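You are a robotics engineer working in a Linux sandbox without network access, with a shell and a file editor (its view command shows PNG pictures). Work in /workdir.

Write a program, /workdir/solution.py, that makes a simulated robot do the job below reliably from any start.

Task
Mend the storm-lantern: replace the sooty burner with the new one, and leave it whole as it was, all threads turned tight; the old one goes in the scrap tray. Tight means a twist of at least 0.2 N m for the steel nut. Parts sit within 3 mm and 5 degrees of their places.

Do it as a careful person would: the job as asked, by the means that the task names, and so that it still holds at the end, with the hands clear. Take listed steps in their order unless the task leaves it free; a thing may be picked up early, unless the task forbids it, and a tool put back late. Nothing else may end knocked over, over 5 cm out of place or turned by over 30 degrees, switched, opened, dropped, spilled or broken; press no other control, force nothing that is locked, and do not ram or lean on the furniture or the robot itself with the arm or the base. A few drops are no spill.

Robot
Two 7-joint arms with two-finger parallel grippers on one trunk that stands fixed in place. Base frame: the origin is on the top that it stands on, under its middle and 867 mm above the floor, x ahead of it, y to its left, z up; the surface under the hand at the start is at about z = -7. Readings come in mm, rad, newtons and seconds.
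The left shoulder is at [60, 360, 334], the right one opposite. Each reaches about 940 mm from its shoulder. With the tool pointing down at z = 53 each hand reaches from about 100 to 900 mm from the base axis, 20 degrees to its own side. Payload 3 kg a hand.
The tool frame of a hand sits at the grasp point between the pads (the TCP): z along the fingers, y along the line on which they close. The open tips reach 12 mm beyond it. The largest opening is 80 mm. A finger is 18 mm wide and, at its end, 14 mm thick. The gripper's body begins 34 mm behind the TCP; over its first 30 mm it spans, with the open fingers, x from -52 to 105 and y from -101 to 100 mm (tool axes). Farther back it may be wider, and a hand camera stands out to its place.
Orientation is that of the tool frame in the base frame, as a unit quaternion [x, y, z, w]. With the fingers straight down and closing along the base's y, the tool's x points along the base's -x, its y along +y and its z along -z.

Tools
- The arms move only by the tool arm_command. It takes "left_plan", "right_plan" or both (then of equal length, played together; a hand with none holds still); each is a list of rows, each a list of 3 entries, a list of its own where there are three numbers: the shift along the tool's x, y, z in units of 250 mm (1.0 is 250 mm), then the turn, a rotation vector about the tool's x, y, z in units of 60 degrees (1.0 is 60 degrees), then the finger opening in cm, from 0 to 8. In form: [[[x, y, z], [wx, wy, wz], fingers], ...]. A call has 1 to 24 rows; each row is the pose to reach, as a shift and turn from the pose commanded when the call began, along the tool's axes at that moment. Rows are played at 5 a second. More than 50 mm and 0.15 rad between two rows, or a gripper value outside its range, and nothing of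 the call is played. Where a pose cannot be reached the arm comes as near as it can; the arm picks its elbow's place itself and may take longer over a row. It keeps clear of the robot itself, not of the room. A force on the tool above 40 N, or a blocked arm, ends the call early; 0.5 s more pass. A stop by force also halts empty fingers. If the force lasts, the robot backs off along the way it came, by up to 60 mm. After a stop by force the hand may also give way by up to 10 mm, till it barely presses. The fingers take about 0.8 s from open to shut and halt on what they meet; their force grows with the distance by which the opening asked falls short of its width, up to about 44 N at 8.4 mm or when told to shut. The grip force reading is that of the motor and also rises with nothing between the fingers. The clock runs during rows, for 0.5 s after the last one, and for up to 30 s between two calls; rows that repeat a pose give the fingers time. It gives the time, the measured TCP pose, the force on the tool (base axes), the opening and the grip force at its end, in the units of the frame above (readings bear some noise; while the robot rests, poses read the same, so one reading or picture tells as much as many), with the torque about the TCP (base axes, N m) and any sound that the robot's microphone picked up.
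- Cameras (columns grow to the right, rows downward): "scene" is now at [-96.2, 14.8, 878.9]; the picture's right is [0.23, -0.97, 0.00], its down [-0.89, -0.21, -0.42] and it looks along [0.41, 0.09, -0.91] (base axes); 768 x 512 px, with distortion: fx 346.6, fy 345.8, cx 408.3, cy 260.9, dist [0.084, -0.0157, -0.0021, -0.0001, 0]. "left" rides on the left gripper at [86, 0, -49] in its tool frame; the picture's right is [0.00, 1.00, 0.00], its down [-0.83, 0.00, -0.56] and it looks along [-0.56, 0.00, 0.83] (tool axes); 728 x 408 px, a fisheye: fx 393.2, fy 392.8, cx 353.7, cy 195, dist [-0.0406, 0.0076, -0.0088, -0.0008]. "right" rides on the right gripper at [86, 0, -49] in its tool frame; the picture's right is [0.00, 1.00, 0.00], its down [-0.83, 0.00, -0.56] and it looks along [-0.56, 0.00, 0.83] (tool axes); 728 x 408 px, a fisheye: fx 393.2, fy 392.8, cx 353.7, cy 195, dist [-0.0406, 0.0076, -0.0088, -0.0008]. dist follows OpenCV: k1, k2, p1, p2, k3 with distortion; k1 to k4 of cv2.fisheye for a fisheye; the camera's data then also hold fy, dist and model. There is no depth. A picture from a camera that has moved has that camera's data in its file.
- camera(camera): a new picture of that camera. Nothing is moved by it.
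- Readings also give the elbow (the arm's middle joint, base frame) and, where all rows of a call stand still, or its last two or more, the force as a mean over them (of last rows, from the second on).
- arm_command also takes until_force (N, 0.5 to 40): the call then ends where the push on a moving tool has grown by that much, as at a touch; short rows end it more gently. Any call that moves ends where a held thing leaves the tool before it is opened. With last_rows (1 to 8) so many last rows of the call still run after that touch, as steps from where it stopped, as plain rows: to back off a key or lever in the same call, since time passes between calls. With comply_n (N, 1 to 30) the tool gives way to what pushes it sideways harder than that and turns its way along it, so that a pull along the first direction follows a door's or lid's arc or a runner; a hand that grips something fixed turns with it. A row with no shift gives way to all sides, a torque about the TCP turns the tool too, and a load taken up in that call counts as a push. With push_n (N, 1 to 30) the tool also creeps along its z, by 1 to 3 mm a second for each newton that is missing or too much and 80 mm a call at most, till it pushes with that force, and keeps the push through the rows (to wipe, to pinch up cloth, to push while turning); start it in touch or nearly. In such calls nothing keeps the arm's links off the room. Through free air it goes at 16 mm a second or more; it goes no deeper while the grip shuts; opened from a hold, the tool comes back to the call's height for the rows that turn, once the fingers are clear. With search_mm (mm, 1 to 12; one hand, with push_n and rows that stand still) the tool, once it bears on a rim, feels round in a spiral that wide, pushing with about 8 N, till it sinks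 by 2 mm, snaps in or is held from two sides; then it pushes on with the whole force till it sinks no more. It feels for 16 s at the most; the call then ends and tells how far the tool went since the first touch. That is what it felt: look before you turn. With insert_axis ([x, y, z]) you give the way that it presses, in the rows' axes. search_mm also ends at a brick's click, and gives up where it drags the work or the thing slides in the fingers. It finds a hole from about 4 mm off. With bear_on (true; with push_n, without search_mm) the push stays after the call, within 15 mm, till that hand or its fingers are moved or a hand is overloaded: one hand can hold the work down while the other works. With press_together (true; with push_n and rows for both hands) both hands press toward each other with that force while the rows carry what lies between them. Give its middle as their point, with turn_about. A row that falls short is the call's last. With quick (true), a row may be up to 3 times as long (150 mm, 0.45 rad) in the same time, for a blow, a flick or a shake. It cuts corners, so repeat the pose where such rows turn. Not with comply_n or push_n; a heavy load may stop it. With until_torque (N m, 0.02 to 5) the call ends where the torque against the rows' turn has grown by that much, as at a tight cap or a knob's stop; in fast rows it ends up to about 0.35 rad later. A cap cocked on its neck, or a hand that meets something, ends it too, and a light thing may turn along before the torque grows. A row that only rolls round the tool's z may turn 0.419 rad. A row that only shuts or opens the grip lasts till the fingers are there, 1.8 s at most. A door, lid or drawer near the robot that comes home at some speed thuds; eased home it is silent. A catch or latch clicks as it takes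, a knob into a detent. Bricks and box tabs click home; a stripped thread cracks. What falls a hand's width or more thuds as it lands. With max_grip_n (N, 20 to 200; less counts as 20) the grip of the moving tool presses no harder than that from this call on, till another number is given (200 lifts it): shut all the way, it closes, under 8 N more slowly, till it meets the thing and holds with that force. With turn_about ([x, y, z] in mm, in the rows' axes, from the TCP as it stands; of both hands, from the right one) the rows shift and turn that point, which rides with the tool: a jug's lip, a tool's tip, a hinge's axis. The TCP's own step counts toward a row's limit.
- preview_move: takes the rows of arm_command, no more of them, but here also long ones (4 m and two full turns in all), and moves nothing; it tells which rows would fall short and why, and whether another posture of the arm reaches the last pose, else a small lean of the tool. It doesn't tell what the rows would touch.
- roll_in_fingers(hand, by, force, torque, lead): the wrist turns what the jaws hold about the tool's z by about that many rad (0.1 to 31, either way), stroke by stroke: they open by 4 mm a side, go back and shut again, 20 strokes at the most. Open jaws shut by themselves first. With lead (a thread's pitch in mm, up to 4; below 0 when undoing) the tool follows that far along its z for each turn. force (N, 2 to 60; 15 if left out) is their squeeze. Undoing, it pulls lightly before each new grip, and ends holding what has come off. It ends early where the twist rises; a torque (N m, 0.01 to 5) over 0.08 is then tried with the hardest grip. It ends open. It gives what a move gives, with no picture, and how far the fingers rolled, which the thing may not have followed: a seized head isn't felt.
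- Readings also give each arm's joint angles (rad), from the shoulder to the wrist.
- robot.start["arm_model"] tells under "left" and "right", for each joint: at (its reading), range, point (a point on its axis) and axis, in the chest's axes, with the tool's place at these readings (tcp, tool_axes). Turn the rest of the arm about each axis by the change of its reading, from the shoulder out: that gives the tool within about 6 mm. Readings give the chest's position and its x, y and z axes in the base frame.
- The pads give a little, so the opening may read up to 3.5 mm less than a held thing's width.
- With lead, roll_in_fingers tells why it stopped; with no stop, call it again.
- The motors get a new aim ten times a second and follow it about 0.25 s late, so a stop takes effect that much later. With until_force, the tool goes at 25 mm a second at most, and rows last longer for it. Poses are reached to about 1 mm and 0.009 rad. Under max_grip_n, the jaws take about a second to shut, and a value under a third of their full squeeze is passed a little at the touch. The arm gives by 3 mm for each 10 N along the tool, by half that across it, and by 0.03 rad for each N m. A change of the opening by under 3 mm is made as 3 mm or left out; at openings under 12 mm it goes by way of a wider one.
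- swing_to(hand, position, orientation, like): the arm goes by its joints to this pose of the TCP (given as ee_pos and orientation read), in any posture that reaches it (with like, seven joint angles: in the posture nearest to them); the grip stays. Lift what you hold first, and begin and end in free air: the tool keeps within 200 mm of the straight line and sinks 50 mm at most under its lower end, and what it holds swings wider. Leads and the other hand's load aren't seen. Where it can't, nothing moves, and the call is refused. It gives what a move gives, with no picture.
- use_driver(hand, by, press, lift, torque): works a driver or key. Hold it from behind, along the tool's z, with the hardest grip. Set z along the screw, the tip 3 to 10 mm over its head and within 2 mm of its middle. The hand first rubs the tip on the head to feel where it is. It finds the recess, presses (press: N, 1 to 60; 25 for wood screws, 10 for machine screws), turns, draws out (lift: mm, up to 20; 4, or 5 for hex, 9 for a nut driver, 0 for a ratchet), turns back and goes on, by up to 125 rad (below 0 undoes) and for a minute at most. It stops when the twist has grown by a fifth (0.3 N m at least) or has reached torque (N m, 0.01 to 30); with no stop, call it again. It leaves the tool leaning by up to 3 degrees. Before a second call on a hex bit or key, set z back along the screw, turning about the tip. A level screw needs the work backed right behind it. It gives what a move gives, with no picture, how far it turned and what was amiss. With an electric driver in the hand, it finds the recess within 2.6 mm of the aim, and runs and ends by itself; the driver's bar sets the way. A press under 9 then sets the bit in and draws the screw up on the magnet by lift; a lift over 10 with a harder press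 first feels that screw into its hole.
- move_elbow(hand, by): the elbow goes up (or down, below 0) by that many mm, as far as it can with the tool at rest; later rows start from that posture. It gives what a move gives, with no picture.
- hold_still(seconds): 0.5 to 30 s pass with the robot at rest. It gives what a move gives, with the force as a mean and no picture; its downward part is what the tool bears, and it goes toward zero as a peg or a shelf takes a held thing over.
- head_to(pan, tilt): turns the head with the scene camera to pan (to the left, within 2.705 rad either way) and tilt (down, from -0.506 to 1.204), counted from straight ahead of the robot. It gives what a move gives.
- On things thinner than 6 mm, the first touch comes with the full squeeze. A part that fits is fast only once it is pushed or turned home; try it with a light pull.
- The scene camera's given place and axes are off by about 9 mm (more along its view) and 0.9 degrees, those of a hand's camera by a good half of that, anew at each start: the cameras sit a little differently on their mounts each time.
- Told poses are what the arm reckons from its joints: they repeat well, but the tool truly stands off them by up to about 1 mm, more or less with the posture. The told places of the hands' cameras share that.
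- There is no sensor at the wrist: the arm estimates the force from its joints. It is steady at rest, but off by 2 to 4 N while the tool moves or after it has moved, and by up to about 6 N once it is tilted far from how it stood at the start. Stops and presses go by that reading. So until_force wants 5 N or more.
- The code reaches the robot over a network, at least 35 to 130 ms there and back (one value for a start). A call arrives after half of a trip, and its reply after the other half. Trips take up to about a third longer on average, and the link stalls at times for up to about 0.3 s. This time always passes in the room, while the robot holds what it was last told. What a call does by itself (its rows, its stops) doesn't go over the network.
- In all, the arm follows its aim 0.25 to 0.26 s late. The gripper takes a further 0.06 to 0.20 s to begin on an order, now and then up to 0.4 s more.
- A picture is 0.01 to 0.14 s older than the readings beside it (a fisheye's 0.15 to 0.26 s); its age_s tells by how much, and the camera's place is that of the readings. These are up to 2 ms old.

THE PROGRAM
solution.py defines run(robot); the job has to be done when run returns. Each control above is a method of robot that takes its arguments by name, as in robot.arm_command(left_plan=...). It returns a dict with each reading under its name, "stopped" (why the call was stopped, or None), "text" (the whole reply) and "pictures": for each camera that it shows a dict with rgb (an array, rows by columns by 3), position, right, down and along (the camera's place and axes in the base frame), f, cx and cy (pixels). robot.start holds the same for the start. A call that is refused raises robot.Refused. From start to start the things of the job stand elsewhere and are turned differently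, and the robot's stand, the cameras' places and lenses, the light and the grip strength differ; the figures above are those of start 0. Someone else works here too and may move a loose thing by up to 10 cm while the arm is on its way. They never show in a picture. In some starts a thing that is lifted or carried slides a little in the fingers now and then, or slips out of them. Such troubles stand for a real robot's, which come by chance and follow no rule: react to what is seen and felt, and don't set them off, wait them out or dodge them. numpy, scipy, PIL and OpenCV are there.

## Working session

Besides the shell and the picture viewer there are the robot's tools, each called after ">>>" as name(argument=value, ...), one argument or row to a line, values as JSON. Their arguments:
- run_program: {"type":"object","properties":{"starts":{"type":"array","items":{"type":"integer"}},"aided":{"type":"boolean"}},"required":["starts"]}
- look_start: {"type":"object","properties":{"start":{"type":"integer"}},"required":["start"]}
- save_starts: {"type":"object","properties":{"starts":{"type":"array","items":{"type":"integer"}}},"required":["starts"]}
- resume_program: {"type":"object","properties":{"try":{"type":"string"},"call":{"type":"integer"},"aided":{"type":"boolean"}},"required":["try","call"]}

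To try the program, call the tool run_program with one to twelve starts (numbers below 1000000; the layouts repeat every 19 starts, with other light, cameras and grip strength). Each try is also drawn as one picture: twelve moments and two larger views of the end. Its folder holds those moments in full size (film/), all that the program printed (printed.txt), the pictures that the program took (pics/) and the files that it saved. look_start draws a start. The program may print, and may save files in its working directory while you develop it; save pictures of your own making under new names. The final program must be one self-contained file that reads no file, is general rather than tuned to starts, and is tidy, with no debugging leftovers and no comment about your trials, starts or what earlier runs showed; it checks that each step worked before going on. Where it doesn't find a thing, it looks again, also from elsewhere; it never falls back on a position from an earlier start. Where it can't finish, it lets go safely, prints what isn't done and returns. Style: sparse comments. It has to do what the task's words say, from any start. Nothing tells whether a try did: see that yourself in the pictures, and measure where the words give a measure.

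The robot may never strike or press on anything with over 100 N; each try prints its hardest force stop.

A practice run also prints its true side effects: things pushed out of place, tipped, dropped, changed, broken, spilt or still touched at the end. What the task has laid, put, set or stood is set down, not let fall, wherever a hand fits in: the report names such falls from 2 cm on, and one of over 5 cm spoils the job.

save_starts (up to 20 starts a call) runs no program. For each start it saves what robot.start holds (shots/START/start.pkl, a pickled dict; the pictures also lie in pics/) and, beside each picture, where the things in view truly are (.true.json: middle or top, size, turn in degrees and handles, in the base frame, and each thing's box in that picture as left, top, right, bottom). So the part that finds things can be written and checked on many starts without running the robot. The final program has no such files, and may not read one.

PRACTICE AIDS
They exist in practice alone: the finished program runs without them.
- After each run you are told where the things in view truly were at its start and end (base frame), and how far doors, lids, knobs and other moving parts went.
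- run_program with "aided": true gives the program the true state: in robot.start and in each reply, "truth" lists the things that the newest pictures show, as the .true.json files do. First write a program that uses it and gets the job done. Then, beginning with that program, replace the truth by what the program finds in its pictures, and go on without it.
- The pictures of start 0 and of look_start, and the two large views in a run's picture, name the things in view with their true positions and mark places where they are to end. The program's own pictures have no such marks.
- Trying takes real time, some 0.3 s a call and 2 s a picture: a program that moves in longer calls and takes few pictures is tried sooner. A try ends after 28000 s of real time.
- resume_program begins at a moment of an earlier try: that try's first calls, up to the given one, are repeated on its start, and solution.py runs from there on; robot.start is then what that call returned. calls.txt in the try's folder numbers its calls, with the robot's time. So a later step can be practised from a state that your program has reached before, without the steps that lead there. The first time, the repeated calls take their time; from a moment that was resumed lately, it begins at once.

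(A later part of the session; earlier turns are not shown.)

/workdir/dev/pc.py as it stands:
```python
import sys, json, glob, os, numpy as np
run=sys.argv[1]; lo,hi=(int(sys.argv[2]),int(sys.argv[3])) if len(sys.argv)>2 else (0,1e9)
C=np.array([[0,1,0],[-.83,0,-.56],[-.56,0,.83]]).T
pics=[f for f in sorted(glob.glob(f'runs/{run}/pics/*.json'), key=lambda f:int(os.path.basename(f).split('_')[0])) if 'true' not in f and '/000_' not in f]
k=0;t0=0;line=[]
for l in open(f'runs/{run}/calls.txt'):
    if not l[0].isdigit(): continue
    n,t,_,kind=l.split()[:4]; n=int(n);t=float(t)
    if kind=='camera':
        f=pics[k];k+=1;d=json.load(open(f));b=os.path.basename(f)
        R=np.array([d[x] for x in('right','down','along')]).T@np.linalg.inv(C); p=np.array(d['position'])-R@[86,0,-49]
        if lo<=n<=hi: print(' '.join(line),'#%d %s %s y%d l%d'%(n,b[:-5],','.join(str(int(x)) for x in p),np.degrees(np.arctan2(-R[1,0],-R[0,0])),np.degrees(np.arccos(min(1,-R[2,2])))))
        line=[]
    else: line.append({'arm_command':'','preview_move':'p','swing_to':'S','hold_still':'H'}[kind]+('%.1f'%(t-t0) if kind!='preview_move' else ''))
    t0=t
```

```bash
cd /workdir; cat src/d_job.py
```

```text
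# ---------------------------------------------------------------- handling

SURE = 0.36  # the share of its outline that a thing has to show
FARTHEST = 460  # the wrists stay this side of the back of the table, which the looks do not chart
TRIES = 30


class Handler:
    """Finds things, takes parts and puts them down."""

    def __init__(self, robot, things):
        self.arms, self.things, self.bench = [Arm(robot, 'left'), Arm(robot, 'right')], things, Bench()
        self.active, self.booked, self.detours, self.misfit = self.arms[0], [], [], 0

    @property
    def sighted(self):
        """The arms whose cameras can be used, the active one first."""
        return sorted((arm for arm in self.arms if not arm.dazzled), key=lambda arm: arm is not self.active)

    @property
    def scene(self):
        return [thing for thing in self.things if not thing.lost and not getattr(thing.base, 'lost', False)]

    def others(self, thing):
        return [other for other in self.things if other.base is thing or other in self.scene and other is not thing]

    def obstacles(self, *but):
        """Points on the robot and on things; as hands come from above, the space under a thing counts too."""
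        clouds = [thing.points for thing in self.scene if thing not in but and thing.base not in self.arms]
        return np.concatenate([TRUNK] + [points[::1 + 2 * bool(drop)] - UP * drop for points in clouds
                                         for drop in np.arange(0, max(points[:, 2].min() - 30, 1), 40)])

    def effort(self, arm, pose):
        if pose[2, 2] > STEEP or pose[0, 3] - 150 * pose[0, 2] > FARTHEST:
            return np.inf
        if any(max(apart(pose, other)) < 25 for other in arm.refused):
            return np.inf
        return arm.strain(pose) + (arm is not self.active) + 18 * arm.dazzled

    def crowding(self, arm, pose, gap, points):
        corners = carry(pose, np.r_[CORNERS, list(product((-9.5, 9.5), (-gap / 2 - 20, gap / 2 + 20), (10.5,)))])
        gaps = np.r_[hand_gaps(pose, gap, points), (corners[:, 2] - self.bench.level(corners[:, :2])).min()]
        if gaps.min() < 1.2:
            return np.inf
        links = arm.link_gap(pose, points[len(TRUNK):])
        clutter = min(*hand_gaps(pose, gap, self.bench.clutter), arm.link_gap(pose, self.bench.clutter))
        if links < -12 or clutter < 3 and self.bench.overhang(pose[:2, 3]) > 150:
            return np.inf
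        return (4 / gaps).sum() + 20 * np.exp(-links / 9) + 18 * np.exp(-max(clutter, -8) / 22) + 35 * (clutter < 3)

    def choose(self, options, gap, points):
        """Of options (extra cost, arm, hand pose), the one of least cost in all, with that cost."""
        best = np.inf, None, None
        rated = [(extra + self.effort(arm, pose), arm, pose) for extra, arm, pose in options if extra < np.inf]
        for cost, arm, pose in sorted(rated, key=FIRST):
            if cost >= best[0]:
                break
            cost += self.crowding(arm, pose, gap, points)
            if cost < best[0]:
                best = cost, arm, pose
        return best

    def travel(self, arm, goal, target=None):
        """With the other arm parked, go to the goal; a target is where the hand is to go from there."""
        self.active, arm.target = arm, goal if target is None else target
        for other in self.arms:
            if other is not arm:
                self.park(other)
        far = self.cross(arm, goal)
        if not arm.straighten(.35 if far else .9):
            arm.refused.append(arm.target)
            self.park(arm)
            raise Setback('the arm would have to twist')
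        if far and not arm.can_reach(goal, arm.target):
            arm.refuse('the arm cannot get there')
        if max(apart(arm.aim, goal)) > 2:
            arm.move(goal, step=30 if hand_gaps(goal, arm.gap, self.bench.clutter).min() > 8 else 8)

    def park(self, arm):
        if not arm.parked:
            self.cross(arm, arm.rest)
            arm.tuck()

    def cross(self, arm, goal):
        """Go up and over to above the goal, no higher than things demand; tell whether that was far."""
        things, blocks = self.obstacles(), laden(carry(arm.load.pose, arm.load.cloud)) if arm.load else HAND
        points, parked, arm.parked = np.r_[things, self.bench.clutter], arm.parked, False
        if arm.shortfalls > 1:
            self.back_out(arm, points, blocks)
        way = max(apart(raised(arm.aim, (goal - arm.aim)[2, 3]), goal))
        if way < 4:
            return False
        least = 240 if len(self.scene) < len(self.things) else 170 if way > 60 else -np.inf
        z = max(min(arm.aim[2, 3], goal[2, 3]), least + (arm.load.height if arm.load else 0))
        while True:
            up, over = (raised(pose, max(z - pose[2, 3], 0)) for pose in (arm.aim, goal))
            if z > 380 or all(hand_gaps(pose, arm.gap, points, blocks).min() > 14
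                              and arm.link_gap(pose, things[len(TRUNK):]) > 25 for pose in arm.path(up, over, step=20)):
                break
            z += 20
        for pose in (up, over):
            if max(apart(arm.aim, pose)) > 2:
                arm.move(pose, step=30 if arm.load else 45)
            if pose is up and way > 60 and not parked:
                arm.straighten(.9)
        return way > 20

    @staticmethod
    def back_out(arm, points, blocks):
        """Leave the edge of the arm's reach for the easiest pose near by to which the way is clear."""
        place, inward = arm.aim[:3, 3], unit((arm.shoulder - arm.aim[:3, 3]) * (1, 1, 0))
        righting = swing(arm.aim[:3, 2], -UP)
        poses = [frame(place + inward * shift + UP * (rise + 60 * share), righting * share) @ frame(-place) @ arm.aim
                 for share, shift, rise in product((0, .5, 1), (0, 30, 70, -30), (10, 50))]
        least = min(14, .8 * hand_gaps(arm.aim, arm.gap, points, blocks).min())
        for pose in sorted(poses, key=arm.strain):
            way = arm.path(arm.aim, pose, step=10, turn=4)
            if all(hand_gaps(at, arm.gap, points, blocks).min() > least for at in way) and arm.can_reach(pose):
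                return arm.move(pose, step=20, turn=5)

    def survey(self, shift=0):
        views, stops = [], (160, 480) if len(self.sighted) > 1 else (-100, 160, 480)
        for arm in self.sighted:
            for y in () if arm.load else stops if arm is self.active else stops[::-1]:
                self.travel(arm, hand_pose((344 + 50 * abs(shift), y * arm.sign + 70 * shift, 390), 25 * shift, 30))
                views.append(arm.snap())
        return views

    def look_at(self, thing, views=()):
        """Close pictures of where the thing is thought to be: these and, if it can be had, one from elsewhere."""
        target, others = np.r_[thing.centre[:2], thing.points[:, 2].max()], self.others(thing)
        hidden = partial(masked, thing.points[::12], bodies=[other for other in others if other.base is not thing])
        options = []
        for arm, yaw, pitch, distance in product(self.sighted, range(0, 360, 20), (-20, 0, 25, 50), (130, 185, 240)):
            pose = backed(hand_pose(target, yaw, pitch), distance)
            if not arm.load and self.effort(arm, pose) < CRAMPED:
                eye = (pose @ arm.camera.pose)[:3, 3]
                stale = any(unit(eye - target) @ unit(view.pose[:3, 3] - target) > .85 for view in views)
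                options.append((distance / 30 + 15 * hidden(eye).mean() + 12 * stale, arm, pose))
        _, arm, pose = self.choose(options, 80, self.obstacles(thing))
        if arm is None:
            return list(views)
        arm.gap = 80
        self.travel(arm, pose)
        return [*views, arm.snap()]

    def confirm(self, thing, dismissed, enough):
        """Tell whether a close look finds the thing, or a second one where the first leaves a doubt."""
        views, score = [], SURE
        for _ in range(2):
            if SURE / 2 < score <= enough:
                views = self.look_at(thing, views)
                score = find(views, thing, self.others(thing), self.bench, dismissed) if views else 0
        return score > enough

    def locate(self, thing, views=None):
        """Look for a thing where it was last, then all over the table; only a close look settles it."""
        thing.lost = True
        for shift in (0, 1, -1):
            dismissed = [thing.bulk] if thing.fumbles == 5 and not shift else []
            for _ in range(4):
                if thing.pose is not None:
                    place, seen = thing.bulk, self.confirm(thing, dismissed, SURE + .07 * (not shift))
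                    if seen and norm(thing.bulk - place) < 60:
                        thing.lost = False
                        if isinstance(thing, Part) and thing.seated:
                            thing.attach(thing.home)
                        return
                    dismissed.append(place)
                    if seen:
                        continue
                views = views or self.survey(shift)
                if not views or not find(views, thing, self.others(thing), self.bench, dismissed):
                    break
            views = None
        raise Failure(f'the {thing.name} was not found')

    def watch(self, arm, thing):
        """Bring what the hand holds, a thing and what it stands on up to date with a new picture."""
        thing.unseen = arm.dazzled
        if thing.unseen:  # the other hand will have a look
            return
        views = [arm.snap()]
        if arm.load and not arm.load.lost:
            self.follow_load(views, arm.load)
        if thing.base is None:
            self.follow(views, thing)
        elif thing is not arm.load:
            self.follow(views, thing.base)
            if not isinstance(thing, Nut):
                thing.pose = frame((*thing.pose[:2, 3], thing.seat[2, 3]))
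            if track(views, thing, thing.spread(1, 2 if isinstance(thing, Nut) else .1), self.scene) < SURE / 2:
                self.lose(thing)
                raise Setback(f'the {thing.name} is not in its place')

    @staticmethod
    def lose(part):
        part.attach(None)
        part.lost = True

    def follow(self, views, thing):
        if in_sight(views, thing, self.scene) < 40:
            return
        before, rise = thing.pose, 2
        if thing.solids is TANK and abs(self.bench.top - before[2, 3]) < 5:
            thing.pose, rise = raised(before, self.bench.top - before[2, 3]), .1
        score = track(views, thing, thing.spread(3, rise), self.scene)
        if isinstance(thing, Nut):
            this_side_up = thing.pose
            thing.upend()
            if track(views, thing, thing.spread(3, rise), self.scene) < score + .05:
                thing.pose = this_side_up
        if score < SURE:
            thing.lost, thing.pose = True, before
            if find(views, thing, self.others(thing), self.bench) < SURE:
                thing.pose = before
            raise Setback(f'the {thing.name} is not where it was')
        if max(apart(before, thing.pose)) > 8:
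            raise Setback(f'the {thing.name} has moved')

    def follow_load(self, views, part):
        """A held part may slide down, or swivel between the pads."""
        held, down = part.pose, -part.base.world[2, :3] * (1, 0, 1)
        best = SURE / 2, held
        for angle in sorted(range(-90, 91, 15), key=abs):
            for slide, swivel in product((0, 4, 8), (6,) if angle else (.3, 6)):
                part.pose = frame(down * slide, (0, angle, 0)) @ held
                spread = 4, .1, 2 if part.paint == 'glass' else 4, .3, swivel, .3 if part.round else 4
                score = track(views, part, spread, self.scene) * min(in_sight(views, part, self.scene) / 90, 1)
                doubt = (slide + swivel) / 150 + (apart(held, part.pose)[1] > 8) / 12
                best = max(best, (score - doubt, part.pose), key=FIRST)
            if best[0] > SURE:
                break
        part.pose = best[1]
        if apart(held, part.pose)[1] > 8:
            raise Setback(f'the {part.name} has turned in the fingers')

    def grasps(self, part, pose, gone=()):
        """For each arm and way of holding the part at that pose: the least cost and the hand's pose."""
        points, found = np.r_[self.obstacles(part, *gone), carry(pose, part.cloud)], {}
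        for (bend, side, hands), arm in product(part.holds(pose, 6), self.arms):
            cost, _, hand = self.choose([(0, arm, hand) for hand in hands], part.gap, points)
            if hand is not None:
                found[arm, bend, side] = cost, hand
        return found

    def tilt_cost(self, tilt):
        return (1.5 + len(self.detours)) * abs(tilt)

    def best_grasp(self, part, onward, gone=()):
        """One of the onward grasps if that is handy, else one from which the part can be set down better."""
        options = [(np.inf, None, None)]
        detour = 20 + 8 * len(self.detours) + min((cost for cost, _ in onward.values()), default=0)
        for key, (cost, hand) in self.grasps(part, part.world, gone).items():
            if key in onward:
                options.append((cost + onward[key][0], key, hand))
            options.append((cost + detour + self.tilt_cost(part.least_tilt(inv(part.world) @ hand)), key, hand))
        return min(options, key=FIRST)[1:]

    def take(self, part, onward=None):
        self.unload()
        part.fumbles += 1
        if part.fumbles > 2 and part.fumbles % 2 and part.width < 40:
            arm = self.fish(part)
        else:
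            key, hand = self.best_grasp(part, onward or {})
            if not key:
                if part.paint == 'glass' and part.tilt > 45:  # the two ends of the glass are alike
                    part.upend()
                self.make_way(part)
                part.lost = part.base is None and part.fumbles == 2
                self.stuck(f'no hand can get at the {part.name}')
            arm = key[0]
            self.close_in(arm, part, hand)
        arm.grip(part)
        self.lift(arm, part)
        part.fumbles = 0

    def fish(self, part):
        """Bring the fingers round the bulk of a small part, however it lies; it counts as lost till it is put down."""
        place, gap = part.bulk, part.gap + 8
        hands = [hand_pose(place, yaw, pitch) for yaw in range(0, 360, 10) for pitch in range(-20, 51, 10)]
        options = [(2 * rise + 6 * abs(hand[:3, 1] @ part.world[:3, 2]), arm, raised(hand, rise))
                   for arm, hand, rise in product(self.arms, hands, range(1, 16, 3))]
        _, arm, hand = self.choose(options, gap, self.obstacles(part))
        self.lose(part)
        if arm is None:
            self.stuck(f'no hand can get at the {part.name}')
        arm.gap = gap
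        self.travel(arm, backed(hand, 45), hand)
        arm.creep(hand)
        arm.refused.append(hand)
        yaw = bearing(part.world[:3, 2])
        part.pose = frame(place - UP * part.radius) @ part.resting(90, yaw + wrap(bearing(hand[:3, 1]) + 90 - yaw, 180))
< truncated lines 295-489 >
...pt self.setbacks as trouble:
                print(f'Trying again: {trouble}')
        raise Failure('it went wrong too often')

    def draw_back(self):
        for arm in self.arms:
            arm.draw_back()
        return True

    def get_bearings(self):
        views = self.survey()
        for arm in self.sighted:
            seat_camera([view for view in views if view.camera is arm.camera])
        self.locate(self.lantern, views)
        self.calibrate()
        for thing in (self.new, self.tray):
            thing.lost = find(views, thing, self.others(thing), self.bench) == 0
        self.bench.chart(views, self.scene, self.lantern)
        for thing in (self.new, self.tray):
            self.locate(thing, views)
        stand = Thing('burner stand', STAND, tilts=(0,))
        if find(views, stand, self.scene, self.bench) > .3 and self.bench.overhang(stand.bulk[:2]) < 0:
            stand.lost = False
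            self.things.append(stand)
            self.bench.chart(views, self.scene, self.lantern)
        return True

    def calibrate(self):
        """Find how the cameras sit on the hands, from looks at the lantern from all round."""
        views, free = [], {self.lantern: (9, 9, 9, .01, .01, 9)}
        for arm in self.sighted:
            own = list(self.circle(arm, self.lantern.centre))
            views += own
            free[arm.camera] = 4, 4, 4, .6, .6, .6
            for slacks in ((24, 18, 14) + COARSE, COARSE):
                fit(views, free, self.scene, slacks)
            if len(own) < 2 or match(own, self.lantern, self.scene) < SURE:
                raise Setback('the looks at the lantern do not agree')

    def circle(self, arm, target):
        away, middle = unit((target - arm.shoulder) * (1, 1, 0)), bearing(target - arm.shoulder) - 45 * arm.sign
        for turn, pitch in ((0, 25), (-60, 0), (-120, 0), (60, 0), (120, 0)):
            options = [(abs(slant - pitch) / 5 + abs(out) / 60 + rise / 50, arm,
                        backed(hand_pose(target + out * away, middle + turn, slant), 90 + rise))
                       for slant in (0, 25) for out in (0, 50, -50, 100) for rise in (0, 50)]
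            _, _, pose = self.choose(options, 80, self.obstacles())
            if pose is not None:
                with suppress(Setback):
                    self.travel(arm, pose)
                    yield arm.snap()

    def allot(self):
        """Before anything is set aside, book the room that the hands and the hood will need."""
        fitted, hood = [thing for thing in self.things if thing.base is self.lantern], self.hood
        for part, pose in ((self.new, self.new.goal), (self.sooty, raised(self.tray.world, 4))):
            self.book(part, pose, self.grasps(part, pose, fitted))
        best, grasps = (np.inf, hood.world), self.grasps(hood, hood.world, fitted)
        for (arm, *_), (cost, hand) in sorted(grasps.items(), key=lambda item: item[1][0])[:6]:
            extra, pose, _ = self.best_place(hood, arm, inv(hood.world) @ hand, {arm: 0})
            best = min(best, (2 * cost + extra, pose), key=FIRST)
        self.plans[hood] = self.grasps(hood, best[1], fitted)
        self.book(hood, best[1], self.plans[hood])
        return True

    def prepare(self):
        """While the table is still clear, stand the new burner where the hand that will fit it can take it.
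        One that the closed lantern keeps the hands from has to wait."""
        part, fitted = self.new, [thing for thing in self.things if thing.base is self.lantern]
        onward = self.grasps(part, part.goal, fitted)
        if part.base is None:
            key, hand = self.best_grasp(part, onward, fitted)
            if key and (key in onward or not onward or len(self.detours) > 4 or not self.grasps(part, part.world)):
                self.book(part, part.world, {key: (0, hand)})
                return True
            self.take(part, onward)
        self.set_aside(part, onward)

    def remove(self, part):
        """Set a part aside if it is on the lantern, or has fallen on top of it."""
        under = self.bench.level(part.bulk[:2], self.others(part))
        if part.base is self.lantern or part.base is None and min(under, part.bulk[2]) > self.bench.top + 100:
            self.take(part, self.plans.get(part))
        self.unload()
        return True

    def tidy(self, nut):
        """While the open lantern leaves the hands room, put a fallen nut right side up in a handy place."""
        self.unload()
        if not (nut.lost or nut.dropped or nut.tilt > 25) or nut.fumbles > 3 or len(self.detours) > 5:
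            return True
        if not nut.lost:
            self.take(nut)

    def scrap(self):
        part, floor = self.sooty, raised(self.tray.world, 4)
        inside = part.base is None and (np.abs(carry(inv(floor), part.bulk)) < (42, 32, 32)).all()
        if inside and (not part.dropped or part.fumbles > 3):
            return True
        poses = [floor @ part.resting(90, yaw) for yaw in (90, 270) if part.tilt > 25] + [floor]
        onward = {key: grasp for pose in poses for key, grasp in self.grasps(part, pose).items()}
        if part.base not in self.arms:
            self.take(part, onward)
        options = [(abs(tilt) / 5, part.base, floor @ part.resting(tilt, yaw) @ leaving)
                   for tilt, leaving in part.set_downs(inv(part.pose)) for yaw in range(0, 360, 10)]
        _, _, hand = self.choose(options, part.gap + 4, self.obstacles())
        if hand is None:
            self.set_aside(part, onward)
        else:
            self.set_down(part, hand, self.tray)

    def install(self, part):
        if part.base is self.lantern and not part.dropped:
            return True
        if part.base not in self.arms:
            self.take(part, self.grasps(part, part.goal))
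        arm, seat = part.base, part.goal
        options = [(0, arm, turned(seat, spin) @ inv(part.pose)) for spin in range(0, 360, 4 if part.round else 360)]
        _, _, hand = self.choose(options, part.gap, self.obstacles())
        if hand is None or part.lost:
            self.set_aside(part, self.grasps(part, seat))
        else:
            self.insert(part, inv(self.lantern.world) @ hand @ part.pose)

    def insert(self, part, place):
        """Lower the held part into its place, feeling round a little where it lands too high."""
        def hand(x=0, y=0):
            return self.lantern.world @ place @ frame((x, y, 0)) @ inv(part.pose)

        arm = part.base
        for height in (max(part.depth + 45, self.lantern.top + 15 - place[2, 3]), part.depth + 10):
            self.travel(arm, raised(hand(), height), hand())
            self.watch(arm, self.lantern)
        for offset in ((0, 0), (1.1, 0), (-1.1, 0), (0, 1.1), (0, -1.1), (2.2, 0), (-2.2, 0)):
            home = hand(*offset)
            arm.settle(raised(home, part.depth + 2))
            arm.move(raised(home, 1.5 if part in self.nuts else -1), step=2, until_force=7)
            if arm.world[2, 3] - home[2, 3] < 4.5:
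                return self.release(arm, self.lantern)
            arm.move(raised(home, part.depth + 10), step=5)
            self.watch(arm, self.lantern)
        self.set_aside(part)
        raise Setback(f'the {part.name} did not go into its place')

    def stroke(self, nut, short):
        """The longest turn that one grip can give the nut: its angle, the arm, and its clockwise end.
        The fingers have room to open at its ends; all along it if it may be cut short."""
        points, options = self.obstacles(nut), []
        for pitch, arm in product((0, 20, -15, 30), self.sighted):
            if pitch and any(option[0] > (60 if short else 170) for option in options):
                break
            middle = bearing(nut.centre - arm.shoulder) - 45 * arm.sign
            poses = [hand_pose(nut.centre, middle + 4 * k, pitch) for k in range(-37, 38)]
            roomy = [hand_gaps(raised(pose, -3 * short), nut.gap, points).min() > 1.2 for pose in poses]
            free = [self.effort(arm, pose) + self.effort(arm, backed(pose, 36)) < CRAMPED
                    and (wide or not short and hand_gaps(pose, nut.width, points).min() > 1)
                    for pose, wide in zip(poses, roomy)]
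            for _, span in groupby(range(len(poses)), free.__getitem__):
                ends = [k for k in span if free[k] and roomy[k]]
                if ends:
                    options.append((4 * (ends[-1] - ends[0]), arm, poses[ends[0]]))
        if short and not any(option[0] > 45 for option in options):
            return self.stroke(nut, False)
        if not any(option[0] > 30 for option in options):
            self.stuck('no hand can turn the nut')
        return max(options, key=lambda option: option[0] * (1.4 if option[1] is self.active else 1))

    def grip_nut(self, nut, sense, squeeze, short=False):
        """Grip the nut afresh for a turn in that sense; give the arm and the angle that it has room for."""
        angle, arm, hand = self.stroke(nut, short)
        hand = turned(hand, angle * (sense < 0))
        if apart(arm.aim, backed(hand, 36))[0] < 4:
            arm.revolve(arm.polar(hand)[5] - arm.polar(arm.aim)[5])
        self.close_in(arm, nut, hand)
        if not -1 < nut.turns - nut.sunk < 1.8:
            nut.turns = min(nut.sunk + .6, THREAD)
            raise Setback('the nut has not followed its thread')
        arm.grip(nut, squeeze)
        return arm, angle

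    @staticmethod
    def turn_nut(arm, nut, angle):
        yaw = arm.polar(arm.world)[5]
        try:
            arm.revolve(angle, angle / 360)
        finally:
            nut.wind((yaw - arm.polar(arm.world)[5]) / 360)

    def leave_nut(self, arm, nut):
        """Open no wider than the hood's cap allows."""
        room = hand_gaps(arm.aim, nut.width, self.obstacles(nut))[0]
        arm.fingers(float(np.clip(nut.width + 2 * room - 3, nut.width + 4, nut.gap)))
        arm.move(backed(arm.aim, 36), step=20 if room > 6 else 4)
        arm.gap = nut.gap

    def unscrew(self, nut):
        while nut.base is self.lantern and not nut.dropped:
            arm, angle = self.grip_nut(nut, 1, 200 if nut.turns > THREAD - .1 else 30)
            self.turn_nut(arm, nut, angle)
            if nut.turns > -.2:
                self.leave_nut(arm, nut)
            else:
                self.lift(arm, nut)
        return self.remove(nut)

    def run_down(self, nut):
        if nut.base is not self.lantern or nut.dropped:
            nut.turns = 0
            return self.install(nut)
        while nut.turns < THREAD - .15:
            left = 360 * (THREAD - .1 - nut.turns)
            arm, angle = self.grip_nut(nut, -1, 20, short=left < 300)
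            if nut.turns < 1.5:
                arm.move(raised(arm.aim, -.6))
            self.turn_nut(arm, nut, -min(angle, left))
            self.leave_nut(arm, nut)
        return True

    def tighten(self, nut):
        """Turn in short steps, pressing the lantern onto the table, till the twist lasts or the nut stalls under it:
        then its corners pry the fingers apart, or the lantern turns along."""
        twists, pried = [], 0
        for _ in range(3):
            arm, angle = self.grip_nut(nut, -1, 200, short=True)
            arm.move(raised(arm.aim, -4))
            idle, stood = arm.twist, self.lantern.pose
            for _ in range(angle // 10):  # ends well short of the hood's cap
                opening = arm.opening
                arm.revolve(-8, turn=4)
                twists.append(arm.twist - idle)
                felt = sum(twist > TIGHT for twist in twists)
                pried += max(arm.opening - opening, 0)
                _, self.lantern.pose = max(self.drags([arm.snap()], nut.centre), key=FIRST)
                tight = felt > (0 if pried > .35 else 12) or apart(stood, self.lantern.pose)[1] > 4
                if tight:
                    break
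            self.leave_nut(arm, nut)
            if tight:
                print(f'A nut took a twist of {max(twists):.2f} N m')
                self.watch(arm, nut)
                return nut.sunk > THREAD - 1.5

    def slacken(self, nut):
        """Break a tightened nut loose, pressing the lantern onto the table so that it does not turn along."""
        nut.turns = THREAD + .1
        arm, angle = self.grip_nut(nut, 1, 200, short=True)
        arm.move(raised(arm.aim, -4))
        self.turn_nut(arm, nut, .7 * angle)
        self.leave_nut(arm, nut)
        return True

    def drags(self, views, pivot):
        """Fits of the lantern, with their matches, from poses in which it has turned along with a nut."""
        lantern, last = self.lantern, self.lantern.pose
        for angle in (0, -4, -8):
            lantern.pose = frame(pivot, UP * angle) @ frame(-pivot) @ last
            fit(views, {lantern: lantern.spread(3, .1)}, self.scene)
            yield match(views, lantern, self.scene) + angle / 200, lantern.pose

    def review(self):
        """Look at the new burner through the glass; if it has jumped out of its socket, fit it anew."""
        views = []
        for _ in range(3):
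            self.new.pose = self.new.seat
            views = self.look_at(self.new, views)
            if not views:
                return True
            self.follow(views[-1:], self.lantern)
            score = track(views[-1:], self.new, self.new.spread(1, 1), self.scene)
            wick = views[-1].project(carry(self.new.world, [[self.new.solids[-1].middle - UP]]))
            if score + sample(likeness(views[-1].tones(), 'steel'), wick).item() / 2 > .42:
                return True
        print('The new burner is out of its socket: opening the lantern again')
        for nut in self.nuts:
            self.attempt(partial(self.slacken, nut))
        for _, step in self.opening():
            self.attempt(step)
        self.lose(self.new)
        for _, step in self.closing():
            self.attempt(step)
        return True

    def finish(self):
        """Put down whatever is still held, if need be right under the hand, and take the hands away."""
        for _ in range(TRIES):
            with suppress(*self.setbacks):
                for arm in self.arms:
                    arm.recover()
                self.unload()
        for arm in 2 * self.arms:
            with suppress(*self.setbacks):
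                if arm.load:
                    arm.move(raised(arm.aim, self.bench.table - arm.load.points[:, 2].min()), step=3, until_force=7)
                    self.release(arm, None)
                self.park(arm)


def run(robot):
    job = Repair(robot)
    steps = list(job.steps())
    try:
        while steps:
            job.attempt(steps[0][1])
            steps.pop(0)
    except Failure as trouble:
        print(f'Stopped: {trouble}')
    finally:
        job.finish()
        print('Not done: ' + '; '.join(name for name, _ in steps) if steps else 'The lantern is mended')
```

```bash
cd /workdir; sed -n 290,492p src/d_job.py
```

```text
        self.travel(arm, backed(hand, 45), hand)
        arm.creep(hand)
        arm.refused.append(hand)
        yaw = bearing(part.world[:3, 2])
        part.pose = frame(place - UP * part.radius) @ part.resting(90, yaw + wrap(bearing(hand[:3, 1]) + 90 - yaw, 180))
        return arm

    def unload(self):
        for arm in self.arms:
            if arm.load:
                self.set_aside(arm.load)

    def make_way(self, part):
        """Move a bigger part that keeps the hands from this one."""
        near = [other for other in self.others(part) if isinstance(other, Part) and other.base is None
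                and other.width > part.width and norm((other.bulk - part.bulk)[:2]) < 130]
        grasps = self.grasps(part, part.world, near)
        if len(grasps) > len(self.grasps(part, part.world)):
            self.book(part, part.world, grasps)
            self.take(min(near, key=lambda other: norm(other.bulk - part.bulk) - other.width))
            self.unload()

    def stuck(self, trouble):
        """With no way left, those that were given up get another chance."""
        for arm in self.arms:
            arm.refused.clear()
        raise Setback(trouble)

    def close_in(self, arm, part, hand):
        """Bring the open fingers round the part, looking from above it and what it stands on, then from close by."""
        grasp, arm.gap = inv(part.world) @ hand, part.gap
        above = part.base.top - carry(part.pose, UP * part.height)[2] if part.base else part.top - part.waist
        for rise in (above + 5, 0) if above > 15 else (0,):
            self.travel(arm, raised(backed(part.world @ grasp, 36), rise), part.world @ grasp)
            self.watch(arm, part)
        arm.settle(backed(part.world @ grasp, 22))
        arm.creep(part.world @ grasp)

    def lift(self, arm, part):
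        """Draw the gripped part up, and see that what it sat on stays behind."""
        home, start = part.base, arm.aim
        arm.hold(part)
        arm.move(raised(start, part.depth + 4) if home else raised(backed(start, 24), 8), step=4 if home else 8)
        views = [arm.snap()] if home and not arm.dazzled else []
        if in_sight(views, home, self.scene) > 40 and track(views, home, home.spread(3, .1), self.scene) < SURE:
            arm.move(start, step=4)
            self.release(arm, home)
            raise Setback(f'the {part.name} did not come free')

    def spare_places(self, part, tilt):
        """Poses for the part on free wood on or near the board, with their costs."""
        room = self.bench.room(self.others(part))
        spots, space = GRID[::5, ::5].reshape(-1, 2), room[::5, ::5].ravel()
        edge, foot = self.bench.overhang(spots), max(part.width, part.top * bool(tilt)) / 2
        costs = (norm(spots - part.centre[:2], axis=1) / 120 + (edge.clip(0) / 50) ** 1.5
                 + (25 + .7 * part.top + part.radius - space).clip(0) / 15)
        free = (spots[:, 0] > 170 + np.abs(spots[:, 1]).clip(0, 360) / 3) & (np.minimum(space, np.abs(edge)) > foot + 9)
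        rests = [part.resting(tilt, yaw) for yaw in range(0, 360, 30)]
        for k, rest in product(np.flatnonzero(free)[costs[free].argsort()[:180]], rests):
            pose = frame((*spots[k], self.bench.level(spots[k]))) @ rest
            if sample(room, cells(carry(pose, part.cloud))[None]).min() > 10:
                yield costs[k] + apart(pose, part.world)[1] / 400, pose

    def retakes(self, part, tilt, takers):
        """Costs, arms and grasps for taking the part again from that tilt; a lying one so that it can be stood up."""
        rest = part.resting(tilt, 0)
        grasps = [inv(rest) @ hand for bend, _, hands in part.holds(rest, 45) for hand in hands
                  if (tilt or not bend) and carry(hand, CORNERS)[:, 2].min() > 1.2]
        tilts = [part.least_tilt(grasp) for grasp in grasps]
        return [(2 * (then - min(tilts)) + (0 if tilt else takers.get(arm, np.inf)), arm, grasp)
                for (then, grasp), arm in product(zip(tilts, grasps), self.arms) if then < max(abs(tilt), 1)]

    def book(self, part, pose, grasps):
        """Keep other parts away from the room that this one and its best grasp need at that pose."""
        for _, hand in sorted(grasps.values(), key=FIRST)[:1]:
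            self.booked.append((part, hand, laden(carry(inv(hand) @ pose, part.cloud))))

    def best_place(self, part, arm, grasp, takers):
        """The best place for a part that is held like that and is to be taken again: cost, pose, hand's pose."""
        points, best = self.obstacles(part), (np.inf, None, None)
        for tilt, leaving in part.set_downs(grasp):
            if self.tilt_cost(tilt) > best[0]:
                break
            retakes = self.retakes(part, tilt, takers)
            for cost, pose in self.spare_places(part, tilt):
                cost += self.tilt_cost(tilt) + 40 * sum(max(apart(pose, used)) < 35 for used in self.detours)
                if cost < best[0]:
                    cost += self.choose([(0, arm, pose @ leaving)], part.gap, points)[0]
                if cost < best[0]:
                    cost += sum(60 / (1 + hand_gaps(hand, other.gap, carry(pose, part.cloud), blocks).min())
                                for other, hand, blocks in self.booked if other is not part)
                for spin in (0, 180) if part.lost else (0,):
                    if cost < best[0]:
                        options = [(extra, taker, turned(pose, spin) @ hand) for extra, taker, hand in retakes]
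                        cost += min(self.choose(options, part.gap, points)[0], 80 + 3 * abs(tilt)) / 2
                if cost < best[0]:
                    best = cost, pose, pose @ leaving
        return best

    def set_aside(self, part, onward=None):
        """Put the held part where it can be taken again: by the same hand, or by one with an onward grasp."""
        arm = part.base
        takers = {key[0]: cost for key, (cost, _) in sorted((onward or {}).items(), key=lambda item: -item[1][0])}
        takers = {taker: cost - min(takers.values()) for taker, cost in takers.items()} or {arm: 0}
        _, pose, hand = self.best_place(part, arm, inv(part.pose), takers)
        if pose is None:
            part.pose = arm.grasp  # the table will right a part that has swivelled
            self.stuck(f'there is no room for the {part.name}')
        self.detours.append(pose)
        self.set_down(part, hand, None)

    def set_down(self, part, hand, home):
        """Lower the part till it bears on the table or the tray."""
        arm, place = part.base, inv(world_of(home)) @ hand @ part.pose
        self.travel(arm, raised(hand, 70), hand)
        self.watch(arm, home or part)
        hand = world_of(home) @ place @ inv(part.pose)
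        arm.move(raised(hand, 24), step=20)
        if not any(arm.move(raised(hand, z), step=step, until_force=7) for z, step in ((6, 1.8), (-15, .95))):
            arm.refuse(f'nothing took the weight of the {part.name}')
        # A touch that comes early by the same height twice in a row is the table's after all.
        before, self.misfit = self.misfit, arm.world[2, 3] - hand[2, 3]
        if self.misfit > 3 and abs(self.misfit - before) > 2 and not part.lost:
            arm.move(raised(arm.aim, 20), step=10)
            arm.refuse(f'something lies under the {part.name}')
        self.release(arm, None)

    def release(self, arm, home):
        part = arm.load
        arm.let_go(home)
        arm.move(backed(arm.aim, 36), step=15)
        if not part.lost:
            self.watch(arm, part)


# ---------------------------------------------------------------- the job

TIGHT = 0.22  # N m


class Repair(Handler):
    def __init__(self, robot):
        lantern = self.lantern = Thing('lantern', TANK, 160)
        self.tray, self.nuts = Thing('scrap tray', TRAY), [Nut(lantern, x) for x in POSTS]
        self.hood = Part('hood', HOOD, lantern, (0, 0, 151.5), 26, 16.5, 16.5, 65, 80)
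        self.chimney = Part('chimney', CHIMNEY, lantern, (0, 0, 49), 9, 101, 95, 55, 80, squeeze=20, tilts=(0, 90))
        self.sooty, self.new = (
            Part(name, burner(paint, wick), lantern, (0, 0, 39), 10, 32, 20, 33, 48, tilts=(0, 51, 90, 121))
            for name, paint, wick in (('sooty burner', 'soot', 'soot'), ('new burner', 'brass', 'white')))
        fitted = [*self.nuts, self.hood, self.chimney, self.sooty]
        for part in fitted:
            part.pose, part.base, part.lost = raised(part.seat, -THREAD * (part in self.nuts)), self.lantern, False
        super().__init__(robot, [self.lantern, self.tray, self.new, *fitted])
        self.plans, self.setbacks = {}, (Setback, robot.Refused)

    def steps(self):
        yield 'draw the hands back', self.draw_back
        yield 'find the lantern, the tray and the new burner', self.get_bearings
        yield 'plan where to set things aside', self.allot
        yield 'get the new burner ready', self.prepare
        yield from self.opening()
        yield 'put the sooty burner in the scrap tray', self.scrap
        yield from self.closing()
        for _ in range(2):
            yield 'make sure that the new burner sits in its socket', self.review
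        yield 'put the sooty burner back in the tray if it had to make way', self.scrap

    def opening(self):
        for nut in self.nuts:
            yield 'undo a nut and set it aside', partial(self.unscrew, nut)
        for part in (self.hood, self.chimney):
            yield f'take the {part.name} off', partial(self.remove, part)
        for nut in self.nuts:
            yield 'pick up a nut that has fallen', partial(self.tidy, nut)

    def closing(self):
        for part in (self.new, self.chimney, self.hood):
            yield f'fit the {part.name}', partial(self.install, part)
        for nut in self.nuts:
            yield 'put a nut on and run it down', partial(self.run_down, nut)
        for nut in self.nuts[::-1]:
            yield 'tighten a nut', partial(self.tighten, nut)

    def attempt(self, step):
        """Repeat a step till it tells that it is done."""
        self.detours.clear()
        for arm in self.arms:
            arm.refused.clear()
        for _ in range(TRIES):
            try:
                for arm in self.arms:
                    arm.recover()
                for thing in self.things:
                    if thing.lost and thing.pose is not None and thing.base not in self.arms:
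                        self.locate(thing)
                    elif thing.unseen and not any(arm.load for arm in self.arms) and self.look_at(thing):
                        self.watch(self.active, thing)
                if step():
                    return
            except self.setbacks as trouble:
                print(f'Trying again: {trouble}')
        raise Failure('it went wrong too often')
```

```bash
cd /workdir; cat src/c_arm.py; ls runs | tail -30
```

```text
# ---------------------------------------------------------------- arms

# The hand as blocks in the tool's frame: middle, half size, corner radius. The first is a finger.
HAND = np.array([(0, 7.25, -12, 9.5, 7.25, 22.5, 0), (0, 0, -44, 23, 101, 10, 8), (0, 0, -82, 32, 103, 28, 15),
                 (-38, 0, -64, 14, 17, 19, 0), (86, 0, -54, 20, 16, 24, 0), (50, 0, -70, 30, 9, 15, 0),
                 (0, 0, -123, 45, 45, 13, 45), (0, 0, -215, 90, 90, 80, 90)])
CORNERS = np.concatenate([block[:3] + block[3:6] * list(product((-1, 1), repeat=3)) for block in HAND])
# Points of the hand that keep away from the other arm, and the cost of a pose that barely does.
SPINE, CRAMPED = ((0, 0, -90), (0, 0, 0), (0, 0, -220), (0, 70, -70), (0, -70, -70), (105, 0, -54)), 40
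# The wrist and forearm as rows of balls: distance up the forearm, sideways spread, radius.
LINKS = (0, 85, 66), (90, 70, 62), (180, 40, 65)
# The robot's two pedestals and its mast.
TRUNK = np.concatenate([lathe(None, *((r, z) for z in range(0, 450, 25))).points[::4] + (x, y, 0)
                        for x, y, r in ((60, 360, 68), (60, -360, 68), (0, 0, 40))])


def hand_gaps(pose, opening, points, blocks=HAND):
    """The distance from each block of the hand to the nearest of the points."""
    local = carry(inv(pose), points)
    local = np.r_[local[(np.abs(local[:, :2]) < 170).all(1) & (local[:, 2] < 150)], [(0, 0, 500)]]
    local = np.repeat(local[None], len(blocks), 0)
    local[0, :, 1] = np.abs(local[0, :, 1]) - opening / 2 - .665 * np.clip(-5 - local[0, :, 2], 0, 20)
    out = np.abs(local - blocks[:, None, :3]) - blocks[:, None, 3:6]
    side = norm(np.maximum(out[..., :2] + blocks[:, None, 6:], 0), axis=2) - blocks[:, 6:]
    return np.hypot(np.maximum(side, 0), np.maximum(out[..., 2], 0)).min(1)


def laden(points):
    """The hand's blocks and one more round the points of its load."""
    return np.r_[HAND, [(*(points.max(0) + points.min(0)) / 2, *np.ptp(points, axis=0) / 2, 0)]]


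class Arm:
    def __init__(self, robot, side):
        self.robot, self.side, self.sign = robot, side, 1 if side == 'left' else -1
        self.shoulder = np.array([60., 360 * self.sign, 334])
        self.rest, self.parked = hand_pose((380, 770 * self.sign, 450), 40 * self.sign), False
        self.read(robot.start)
        self.aim, self.gap, self.load, self.grasp = self.world, 80, None, None
        self.target, self.refused, self.shortfalls = self.rest, [], 0
        picture = robot.start['pictures'][side]
        told = frame(picture['position'], rotvec(np.array([picture[k] for k in ('right', 'down', 'along')]).T))
        self.camera = Body([], inv(self.world) @ told, self)
        self.dazzled = np.median(picture['rgb']) > 235

    def read(self, reply):
        turn = Rotation.from_quat(reply[self.side + '_orientation']).as_rotvec(degrees=True)
        self.world = frame(reply[self.side + '_ee_pos'], turn)
        self.opening, self.joints = reply[self.side + '_grip_width'], reply[self.side + '_joint angles']
        self.twist, self.elbow = reply[self.side + '_ft_torque'][2], reply[self.side + '_elbow'] - self.shoulder

    def posture(self, pose):
        """With the elbow up: the wrist's centre from the shoulder, the forearm's way, the way on to the hand."""
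        axis = pose[:3, 2]
        wrist = pose[:3, 3] - 207 * axis - self.shoulder
        offset = outward = unit(wrist * (1, 1, 0))
        for _ in range(3):
            centre = wrist - 88 * offset
            span = norm(centre)
            dip = np.arccos(min((span ** 2 + 47624) / (785.6 * span), 1)) + .21 - np.arcsin(centre[2] / span)
            forearm = unit(centre * (1, 1, 0)) * np.cos(dip) - UP * np.sin(dip)
            offset = unit(forearm + outward - axis * (axis @ (forearm + outward)))
        return centre, forearm, offset

    def strain(self, pose):
        """How awkward the pose is; infinite where it is out of reach."""
        centre, forearm, offset = self.posture(pose)
        span, roll = norm(centre), wrap(bearing(-offset @ pose[:3, :2]) + 45 * self.sign)
        across = unit(np.array([-centre[1], centre[0], 0]))
        kinked = pose[:3, 2] @ np.cross(across, forearm) < .4 * abs(pose[:3, 2] @ across) - .15
        fold = 209 - np.hypot(norm(centre[:2]), max(centre[2], 0))
        if kinked or fold > 0 or span > 712 or abs(roll) > 148:
            return np.inf
        room = norm(carry(pose, SPINE)[:, :2] - self.shoulder[:2] * (1, -1), axis=1)
        cramp = 0 if room[0] > max(215 - pose[2, 3] / 6, 180) else CRAMPED if room.min() > 146 else np.inf
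        return ((span - 450) / 240) ** 4 + 10 * np.exp(fold / 20) + (roll / 150) ** 4 + 6 * norm(pose[:2, 2]) + cramp

    def link_gap(self, pose, points):
        centre, forearm, offset = self.posture(pose)
        sides = np.outer((-1, 0, 1), np.cross(pose[:3, 2], offset))
        return min(cdist(self.shoulder + centre - up * forearm + spread * sides, points).min(initial=1e3) - radius
                   for up, spread, radius in LINKS)

    def polar(self, pose):
        lean, out = swing(-UP, pose[:3, 2]), pose[:3, 3] - self.shoulder
        yaw, middle = bearing(-(frame(turn=-lean) @ pose)[:3, 0]), bearing(out) - 45 * self.sign
        return np.array([norm(out[:2]), bearing(out), pose[2, 3], *lean[:2], middle + wrap(yaw - middle)])

    def path(self, start, *goals, step=45, turn=8):
        """Poses that lead round the arm's own base and keep the wrist within its range."""
        poses = []
        for a, b in zip((start,) + goals, goals):
            first, last, farthest = self.polar(a), self.polar(b), max(a[0, 3], b[0, 3], 400)
            count, excess = 1, 1
            while excess >= 1:
                count = int(np.ceil(count * excess))
                leg = [a]
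                for radius, azimuth, z, *lean, yaw in np.linspace(first, last, count + 1)[1:]:
                    x, y, _ = carry(frame(self.shoulder, UP * azimuth), (radius, 0, 0))
                    leg.append(frame((min(x, farthest), y, z), (*lean, 0)) @ hand_pose((0, 0, 0), yaw))
                excess = (np.array([apart(p, q) for p, q in zip(leg, leg[1:])]) / (step, turn)).max() - 1e-6
            poses += leg[1:]
        return poses

    def plan(self, poses):
        moves = [inv(self.aim) @ pose for pose in poses]
        rows = [[(move[:3, 3] / 250).tolist(), (rotvec(move) / 60).tolist(), self.gap / 10] for move in moves]
        return {self.side + '_plan': rows}

    def can_reach(self, *goals):
        try:
            reply = self.robot.preview_move(**self.plan(self.path(self.aim, *goals, step=180, turn=45)))
        except self.robot.Refused:
            return False
        return 'fall short' not in reply['text']

    def refuse(self, trouble):
        self.refused.append(self.target)
        raise Setback(trouble)

    def play(self, poses, **options):
        """Run through the poses; tell whether an expected touch ended it."""
        for k in range(0, len(poses), 24):
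            rows = poses[k:k + 24]
            reply = self.robot.arm_command(**self.plan(rows), **options)
            self.read(reply)
            self.shortfalls = self.shortfalls + 1 if 'out of reach' in reply['text'] else 0
            trouble = reply['stopped'] or ('a pose was out of reach' if self.shortfalls else '')
            touched = 'as much as was asked' in trouble
            if touched:
                way = unit(rows[-1][:3, 3] - self.aim[:3, 3])
                self.aim = frame(way * (way @ (self.world - rows[-1])[:3, 3])) @ rows[-1]
            else:
                self.aim = self.world if trouble else rows[-1]
            if 'left the tool' in trouble:
                self.read(self.robot.hold_still(seconds=1))
            if self.load and self.opening < self.load.width - 5:
                raise Setback(f'the {self.load.name} left the fingers')
            if touched:
                return True
            if trouble:
                self.refuse(trouble)
        return False

    def move(self, *goals, step=45, turn=8, **options):
        return self.play(self.path(self.aim, *goals, step=step, turn=turn) + [goals[-1]], **options)

    def repose(self, pose, like):
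        """Go to a pose close by, in the posture nearest to these joint angles."""
        with suppress(self.robot.Refused):
            reply = self.robot.swing_to(hand=self.side, position=pose[:3, 3].tolist(), like=[float(q) for q in like],
                                        orientation=Rotation.from_matrix(pose[:3, :3]).as_quat().tolist())
            self.read(reply)
            self.aim = self.world if reply['stopped'] else pose
            if reply['stopped']:
                raise Setback(reply['stopped'])

    def straighten(self, leeway):
        """Bring the elbow back over the line from the shoulder to the wrist; tell whether it is near that."""
        out = unit(self.posture(self.aim)[0] * (1, 1, 0))
        if abs(self.joints[2]) > leeway:
            clear = raised(self.aim, 40)  # the hand dips while the posture changes
            if self.aim[2, 3] < 300 and self.can_reach(clear):
                self.move(clear)
            for stages in range(int(abs(self.joints[2]) / .6) + 1, 0, -1):
                like = np.array(self.joints)
                like[[0, 2]] += ((-self.sign * np.radians(bearing(out)), 0) - like[[0, 2]]) / stages
                self.repose(self.aim, like)
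        return abs(self.joints[2]) < .9 or abs(np.cross(out, self.elbow)[2]) < 130

    def draw_back(self):
        """Go straight back and up, away from the tall things at the far side of the table."""
        shift = np.array([min(380 - self.aim[0, 3], 0), 0, max(450 - self.aim[2, 3], 0)])
        self.play([frame(shift * k / 12) @ self.aim for k in range(1, 13)])

    def tuck(self):
        """Turn the shoulder out of the other arm's way."""
        self.repose(self.rest, (.6, -.5, -1.25, 1.9, -.45, 1.45, .2))
        self.parked = True

    def creep(self, goal, step=5):
        """A slow move on which nothing should be met."""
        start = self.aim
        if self.move(goal, step=step, until_force=12):
            self.move(start, step=10)
            self.refuse('the hand met something')

    def settle(self, goal):
        """Come down to a pose in steps, taking out the error that the joints' friction leaves."""
        for height in (6, 3, 0):
            self.move(raised(goal, height))
            error = (self.world - self.aim)[:3, 3]
            self.aim = frame(error) @ self.aim
            if norm(error[:2]) < .3:
                break

    def revolve(self, angle, rise=0., turn=23.8):
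        """Turn about the vertical through the grasp point."""
        count = int(abs(angle) / (turn if self.aim[2, 2] < -.9999 else min(turn, 8))) + 1
        poses = [raised(turned(self.aim, angle * k / count), rise * k / count) for k in range(1, count + 1)]
        self.play(poses + poses[-1:])

    def fingers(self, gap, **options):
        self.gap = gap
        self.play([self.aim] * 2, **options)

    def grip(self, part, squeeze=None):
        gap = self.gap
        self.fingers(part.width - 14, max_grip_n=squeeze or part.squeeze)
        if not -3.5 < self.opening - part.width < (16 if part.lost else 3.5):
            self.fingers(gap)
            raise Setback(f'the fingers did not close on the {part.name}')

    def hold(self, part):
        part.attach(self)
        if part.round:
            part.pose = part.pose @ frame(turn=UP * (bearing(part.pose[1]) - 90))
        part.pose[1, 3] = 0
        self.load, self.grasp, part.dropped = part, part.pose, False

    def let_go(self, home):
        part, self.load = self.load, None
        part.attach(home)
        part.topple()
        self.fingers(float(np.clip(self.opening + 8, part.gap, 80)))

    def recover(self):
        """After a setback: give up a load that is gone, and let go of what isn't a load."""
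        if self.load and self.opening < self.load.width - 5:
            self.load.lost = self.load.dropped = True
            self.let_go(None)
        if self.load is None and self.gap < self.opening - 3:
            self.fingers(min(self.opening + 10, 80))
            self.move(backed(self.aim, 36), step=15)

    def snap(self):
        return View(self.robot.camera(camera=self.side)['pictures'][self.side], self.world, self.camera, self.opening)


048_start149
048_start150
048_start153
050_start140
050_start145
051_start140
052_start140
052_start151
052_start152
052_start154
052_start155
052_start156
052_start157
052_start158
052_start159
052_start160
052_start161
052_start162
053_start160
053_start163
053_start164
053_start165
053_start166
053_start167
053_start168
053_start169
053_start170
053_start171
053_start172
053_start173
```

```bash
cd /workdir; cat runs/053_start160/printed.txt | uniq -c; python dev/pc.py 053_start160 | tail -60 | cut -c1-230
```

```text
     29 Trying again: a pose was out of reach
      1 Stopped: it went wrong too often
      1 Not done: get the new burner ready; undo a nut and set it aside; undo a nut and set it aside; take the hood off; take the chimney off; pick up a nut that has fallen; pick up a nut that has fallen; put the sooty burner in the scrap tray; fit the new burner; fit the chimney; fit the hood; put a nut on and run it down; put a nut on and run it down; tighten a nut; tighten a nut; make sure that the new burner sits in its socket; make sure that the new burner sits in its socket; put the sooty burner back in the tray if it had to make way
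3.0 3.0 3.7 S2.0 1.6 p #7 009_left 344,159,391 y0 l29
2.4 p #10 012_left 342,480,391 y0 l30
2.4 S2.1 2.4 S1.2 S1.6 p #17 021_right 344,-479,389 y0 l29
2.4 p #20 024_right 344,-159,389 y0 l29
16.2 S1.4 p #24 029_right 274,38,315 y99 l2
5.9 p #27 033_right 265,76,242 y106 l24
2.6 p #30 036_right 276,39,250 y46 l2
2.4 p #33 040_right 276,39,250 y-13 l2
5.4 p #36 044_right 275,40,250 y166 l2
2.4 p #39 047_right 276,39,250 y-133 l2
10.8 2.8 S2.0 5.2 p #45 055_left 267,2,242 y-101 l25
2.6 p 0.9 S1.4 p 1.2 #52 063_left 275,39,251 y-161 l2
2.4 p #55 066_left 275,38,251 y138 l2
5.5 p #58 070_left 275,39,250 y-41 l2
2.4 p 1.0 S1.2 p 1.2 #65 078_left 275,38,250 y18 l2
25.9 S1.1 5.5 2.6 S1.6 p 1.7 #73 088_right 204,261,171 y140 l20
3.4 5.5 2.8 S1.6 6.5 1.2 p 1.8 S1.4 p 1.8 #85 102_left 330,-130,155 y-100 l2
16.9 3.0 p 2.0 #90 108_left 194,276,74 y-29 l49
1.6 #92 110_left 194,276,43 y-29 l49
1.0 2.0 2.1 1.5 6.2 4.2 p 2.4 #101 121_left 239,-99,90 y-149 l49
1.9 2.7 2.6 1.1 1.4 #107 128_left 215,-112,43 y-149 l49
```

```bash
cd /workdir; cat dev/pc.py; sed -n 100,135p runs/053_start160/calls.txt | cut -c1-400; wc -l runs/053_start160/calls.txt; ls runs/053_start160 runs/053_start160/film
```

```text
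import sys, json, glob, os, numpy as np
run=sys.argv[1]; lo,hi=(int(sys.argv[2]),int(sys.argv[3])) if len(sys.argv)>2 else (0,1e9)
C=np.array([[0,1,0],[-.83,0,-.56],[-.56,0,.83]]).T
pics=[f for f in sorted(glob.glob(f'runs/{run}/pics/*.json'), key=lambda f:int(os.path.basename(f).split('_')[0])) if 'true' not in f and '/000_' not in f]
k=0;t0=0;line=[]
for l in open(f'runs/{run}/calls.txt'):
    if not l[0].isdigit(): continue
    n,t,_,kind=l.split()[:4]; n=int(n);t=float(t)
    if kind=='camera':
        f=pics[k];k+=1;d=json.load(open(f));b=os.path.basename(f)
        R=np.array([d[x] for x in('right','down','along')]).T@np.linalg.inv(C); p=np.array(d['position'])-R@[86,0,-49]
        if lo<=n<=hi: print(' '.join(line),'#%d %s %s y%d l%d'%(n,b[:-5],','.join(str(int(x)) for x in p),np.degrees(np.arctan2(-R[1,0],-R[0,0])),np.degrees(np.arccos(min(1,-R[2,2])))))
        line=[]
    else: line.append({'arm_command':'','preview_move':'p','swing_to':'S','hold_still':'H'}[kind]+('%.1f'%(t-t0) if kind!='preview_move' else ''))
    t0=t
100 214.8 s arm_command
101 214.9 s camera
102 216.8 s arm_command
103 219.5 s arm_command
104 222.1 s arm_command
105 223.2 s arm_command
106 224.6 s arm_command
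107 224.7 s camera
108 232.0 s arm_command
109 238.6 s arm_command
110 247.2 s arm_command
111 249.2 s arm_command
112 250.7 s arm_command
113 252.2 s arm_command
114 253.6 s arm_command
115 255.1 s arm_command
116 256.6 s arm_command
117 258.1 s arm_command
118 259.7 s arm_command
119 261.2 s arm_command
120 262.7 s arm_command
121 264.2 s arm_command
122 265.9 s arm_command
123 267.4 s arm_command
124 268.9 s arm_command
125 270.5 s arm_command
126 272.1 s arm_command
127 273.7 s arm_command
128 275.2 s arm_command
129 276.9 s arm_command
130 278.5 s arm_command
131 280.1 s arm_command
132 281.8 s arm_command
133 283.4 s arm_command
134 285.1 s arm_command
135 286.7 s arm_command
138 runs/053_start160/calls.txt
runs/053_start160:
calls.txt
film
film.png
pics
printed.txt
solution.py

runs/053_start160/film:
00_0s.png
01_12s.png
02_44s.png
03_57s.png
04_76s.png
05_101s.png
06_133s.png
07_165s.png
08_200s.png
09_225s.png
10_266s.png
11_290s.png
```

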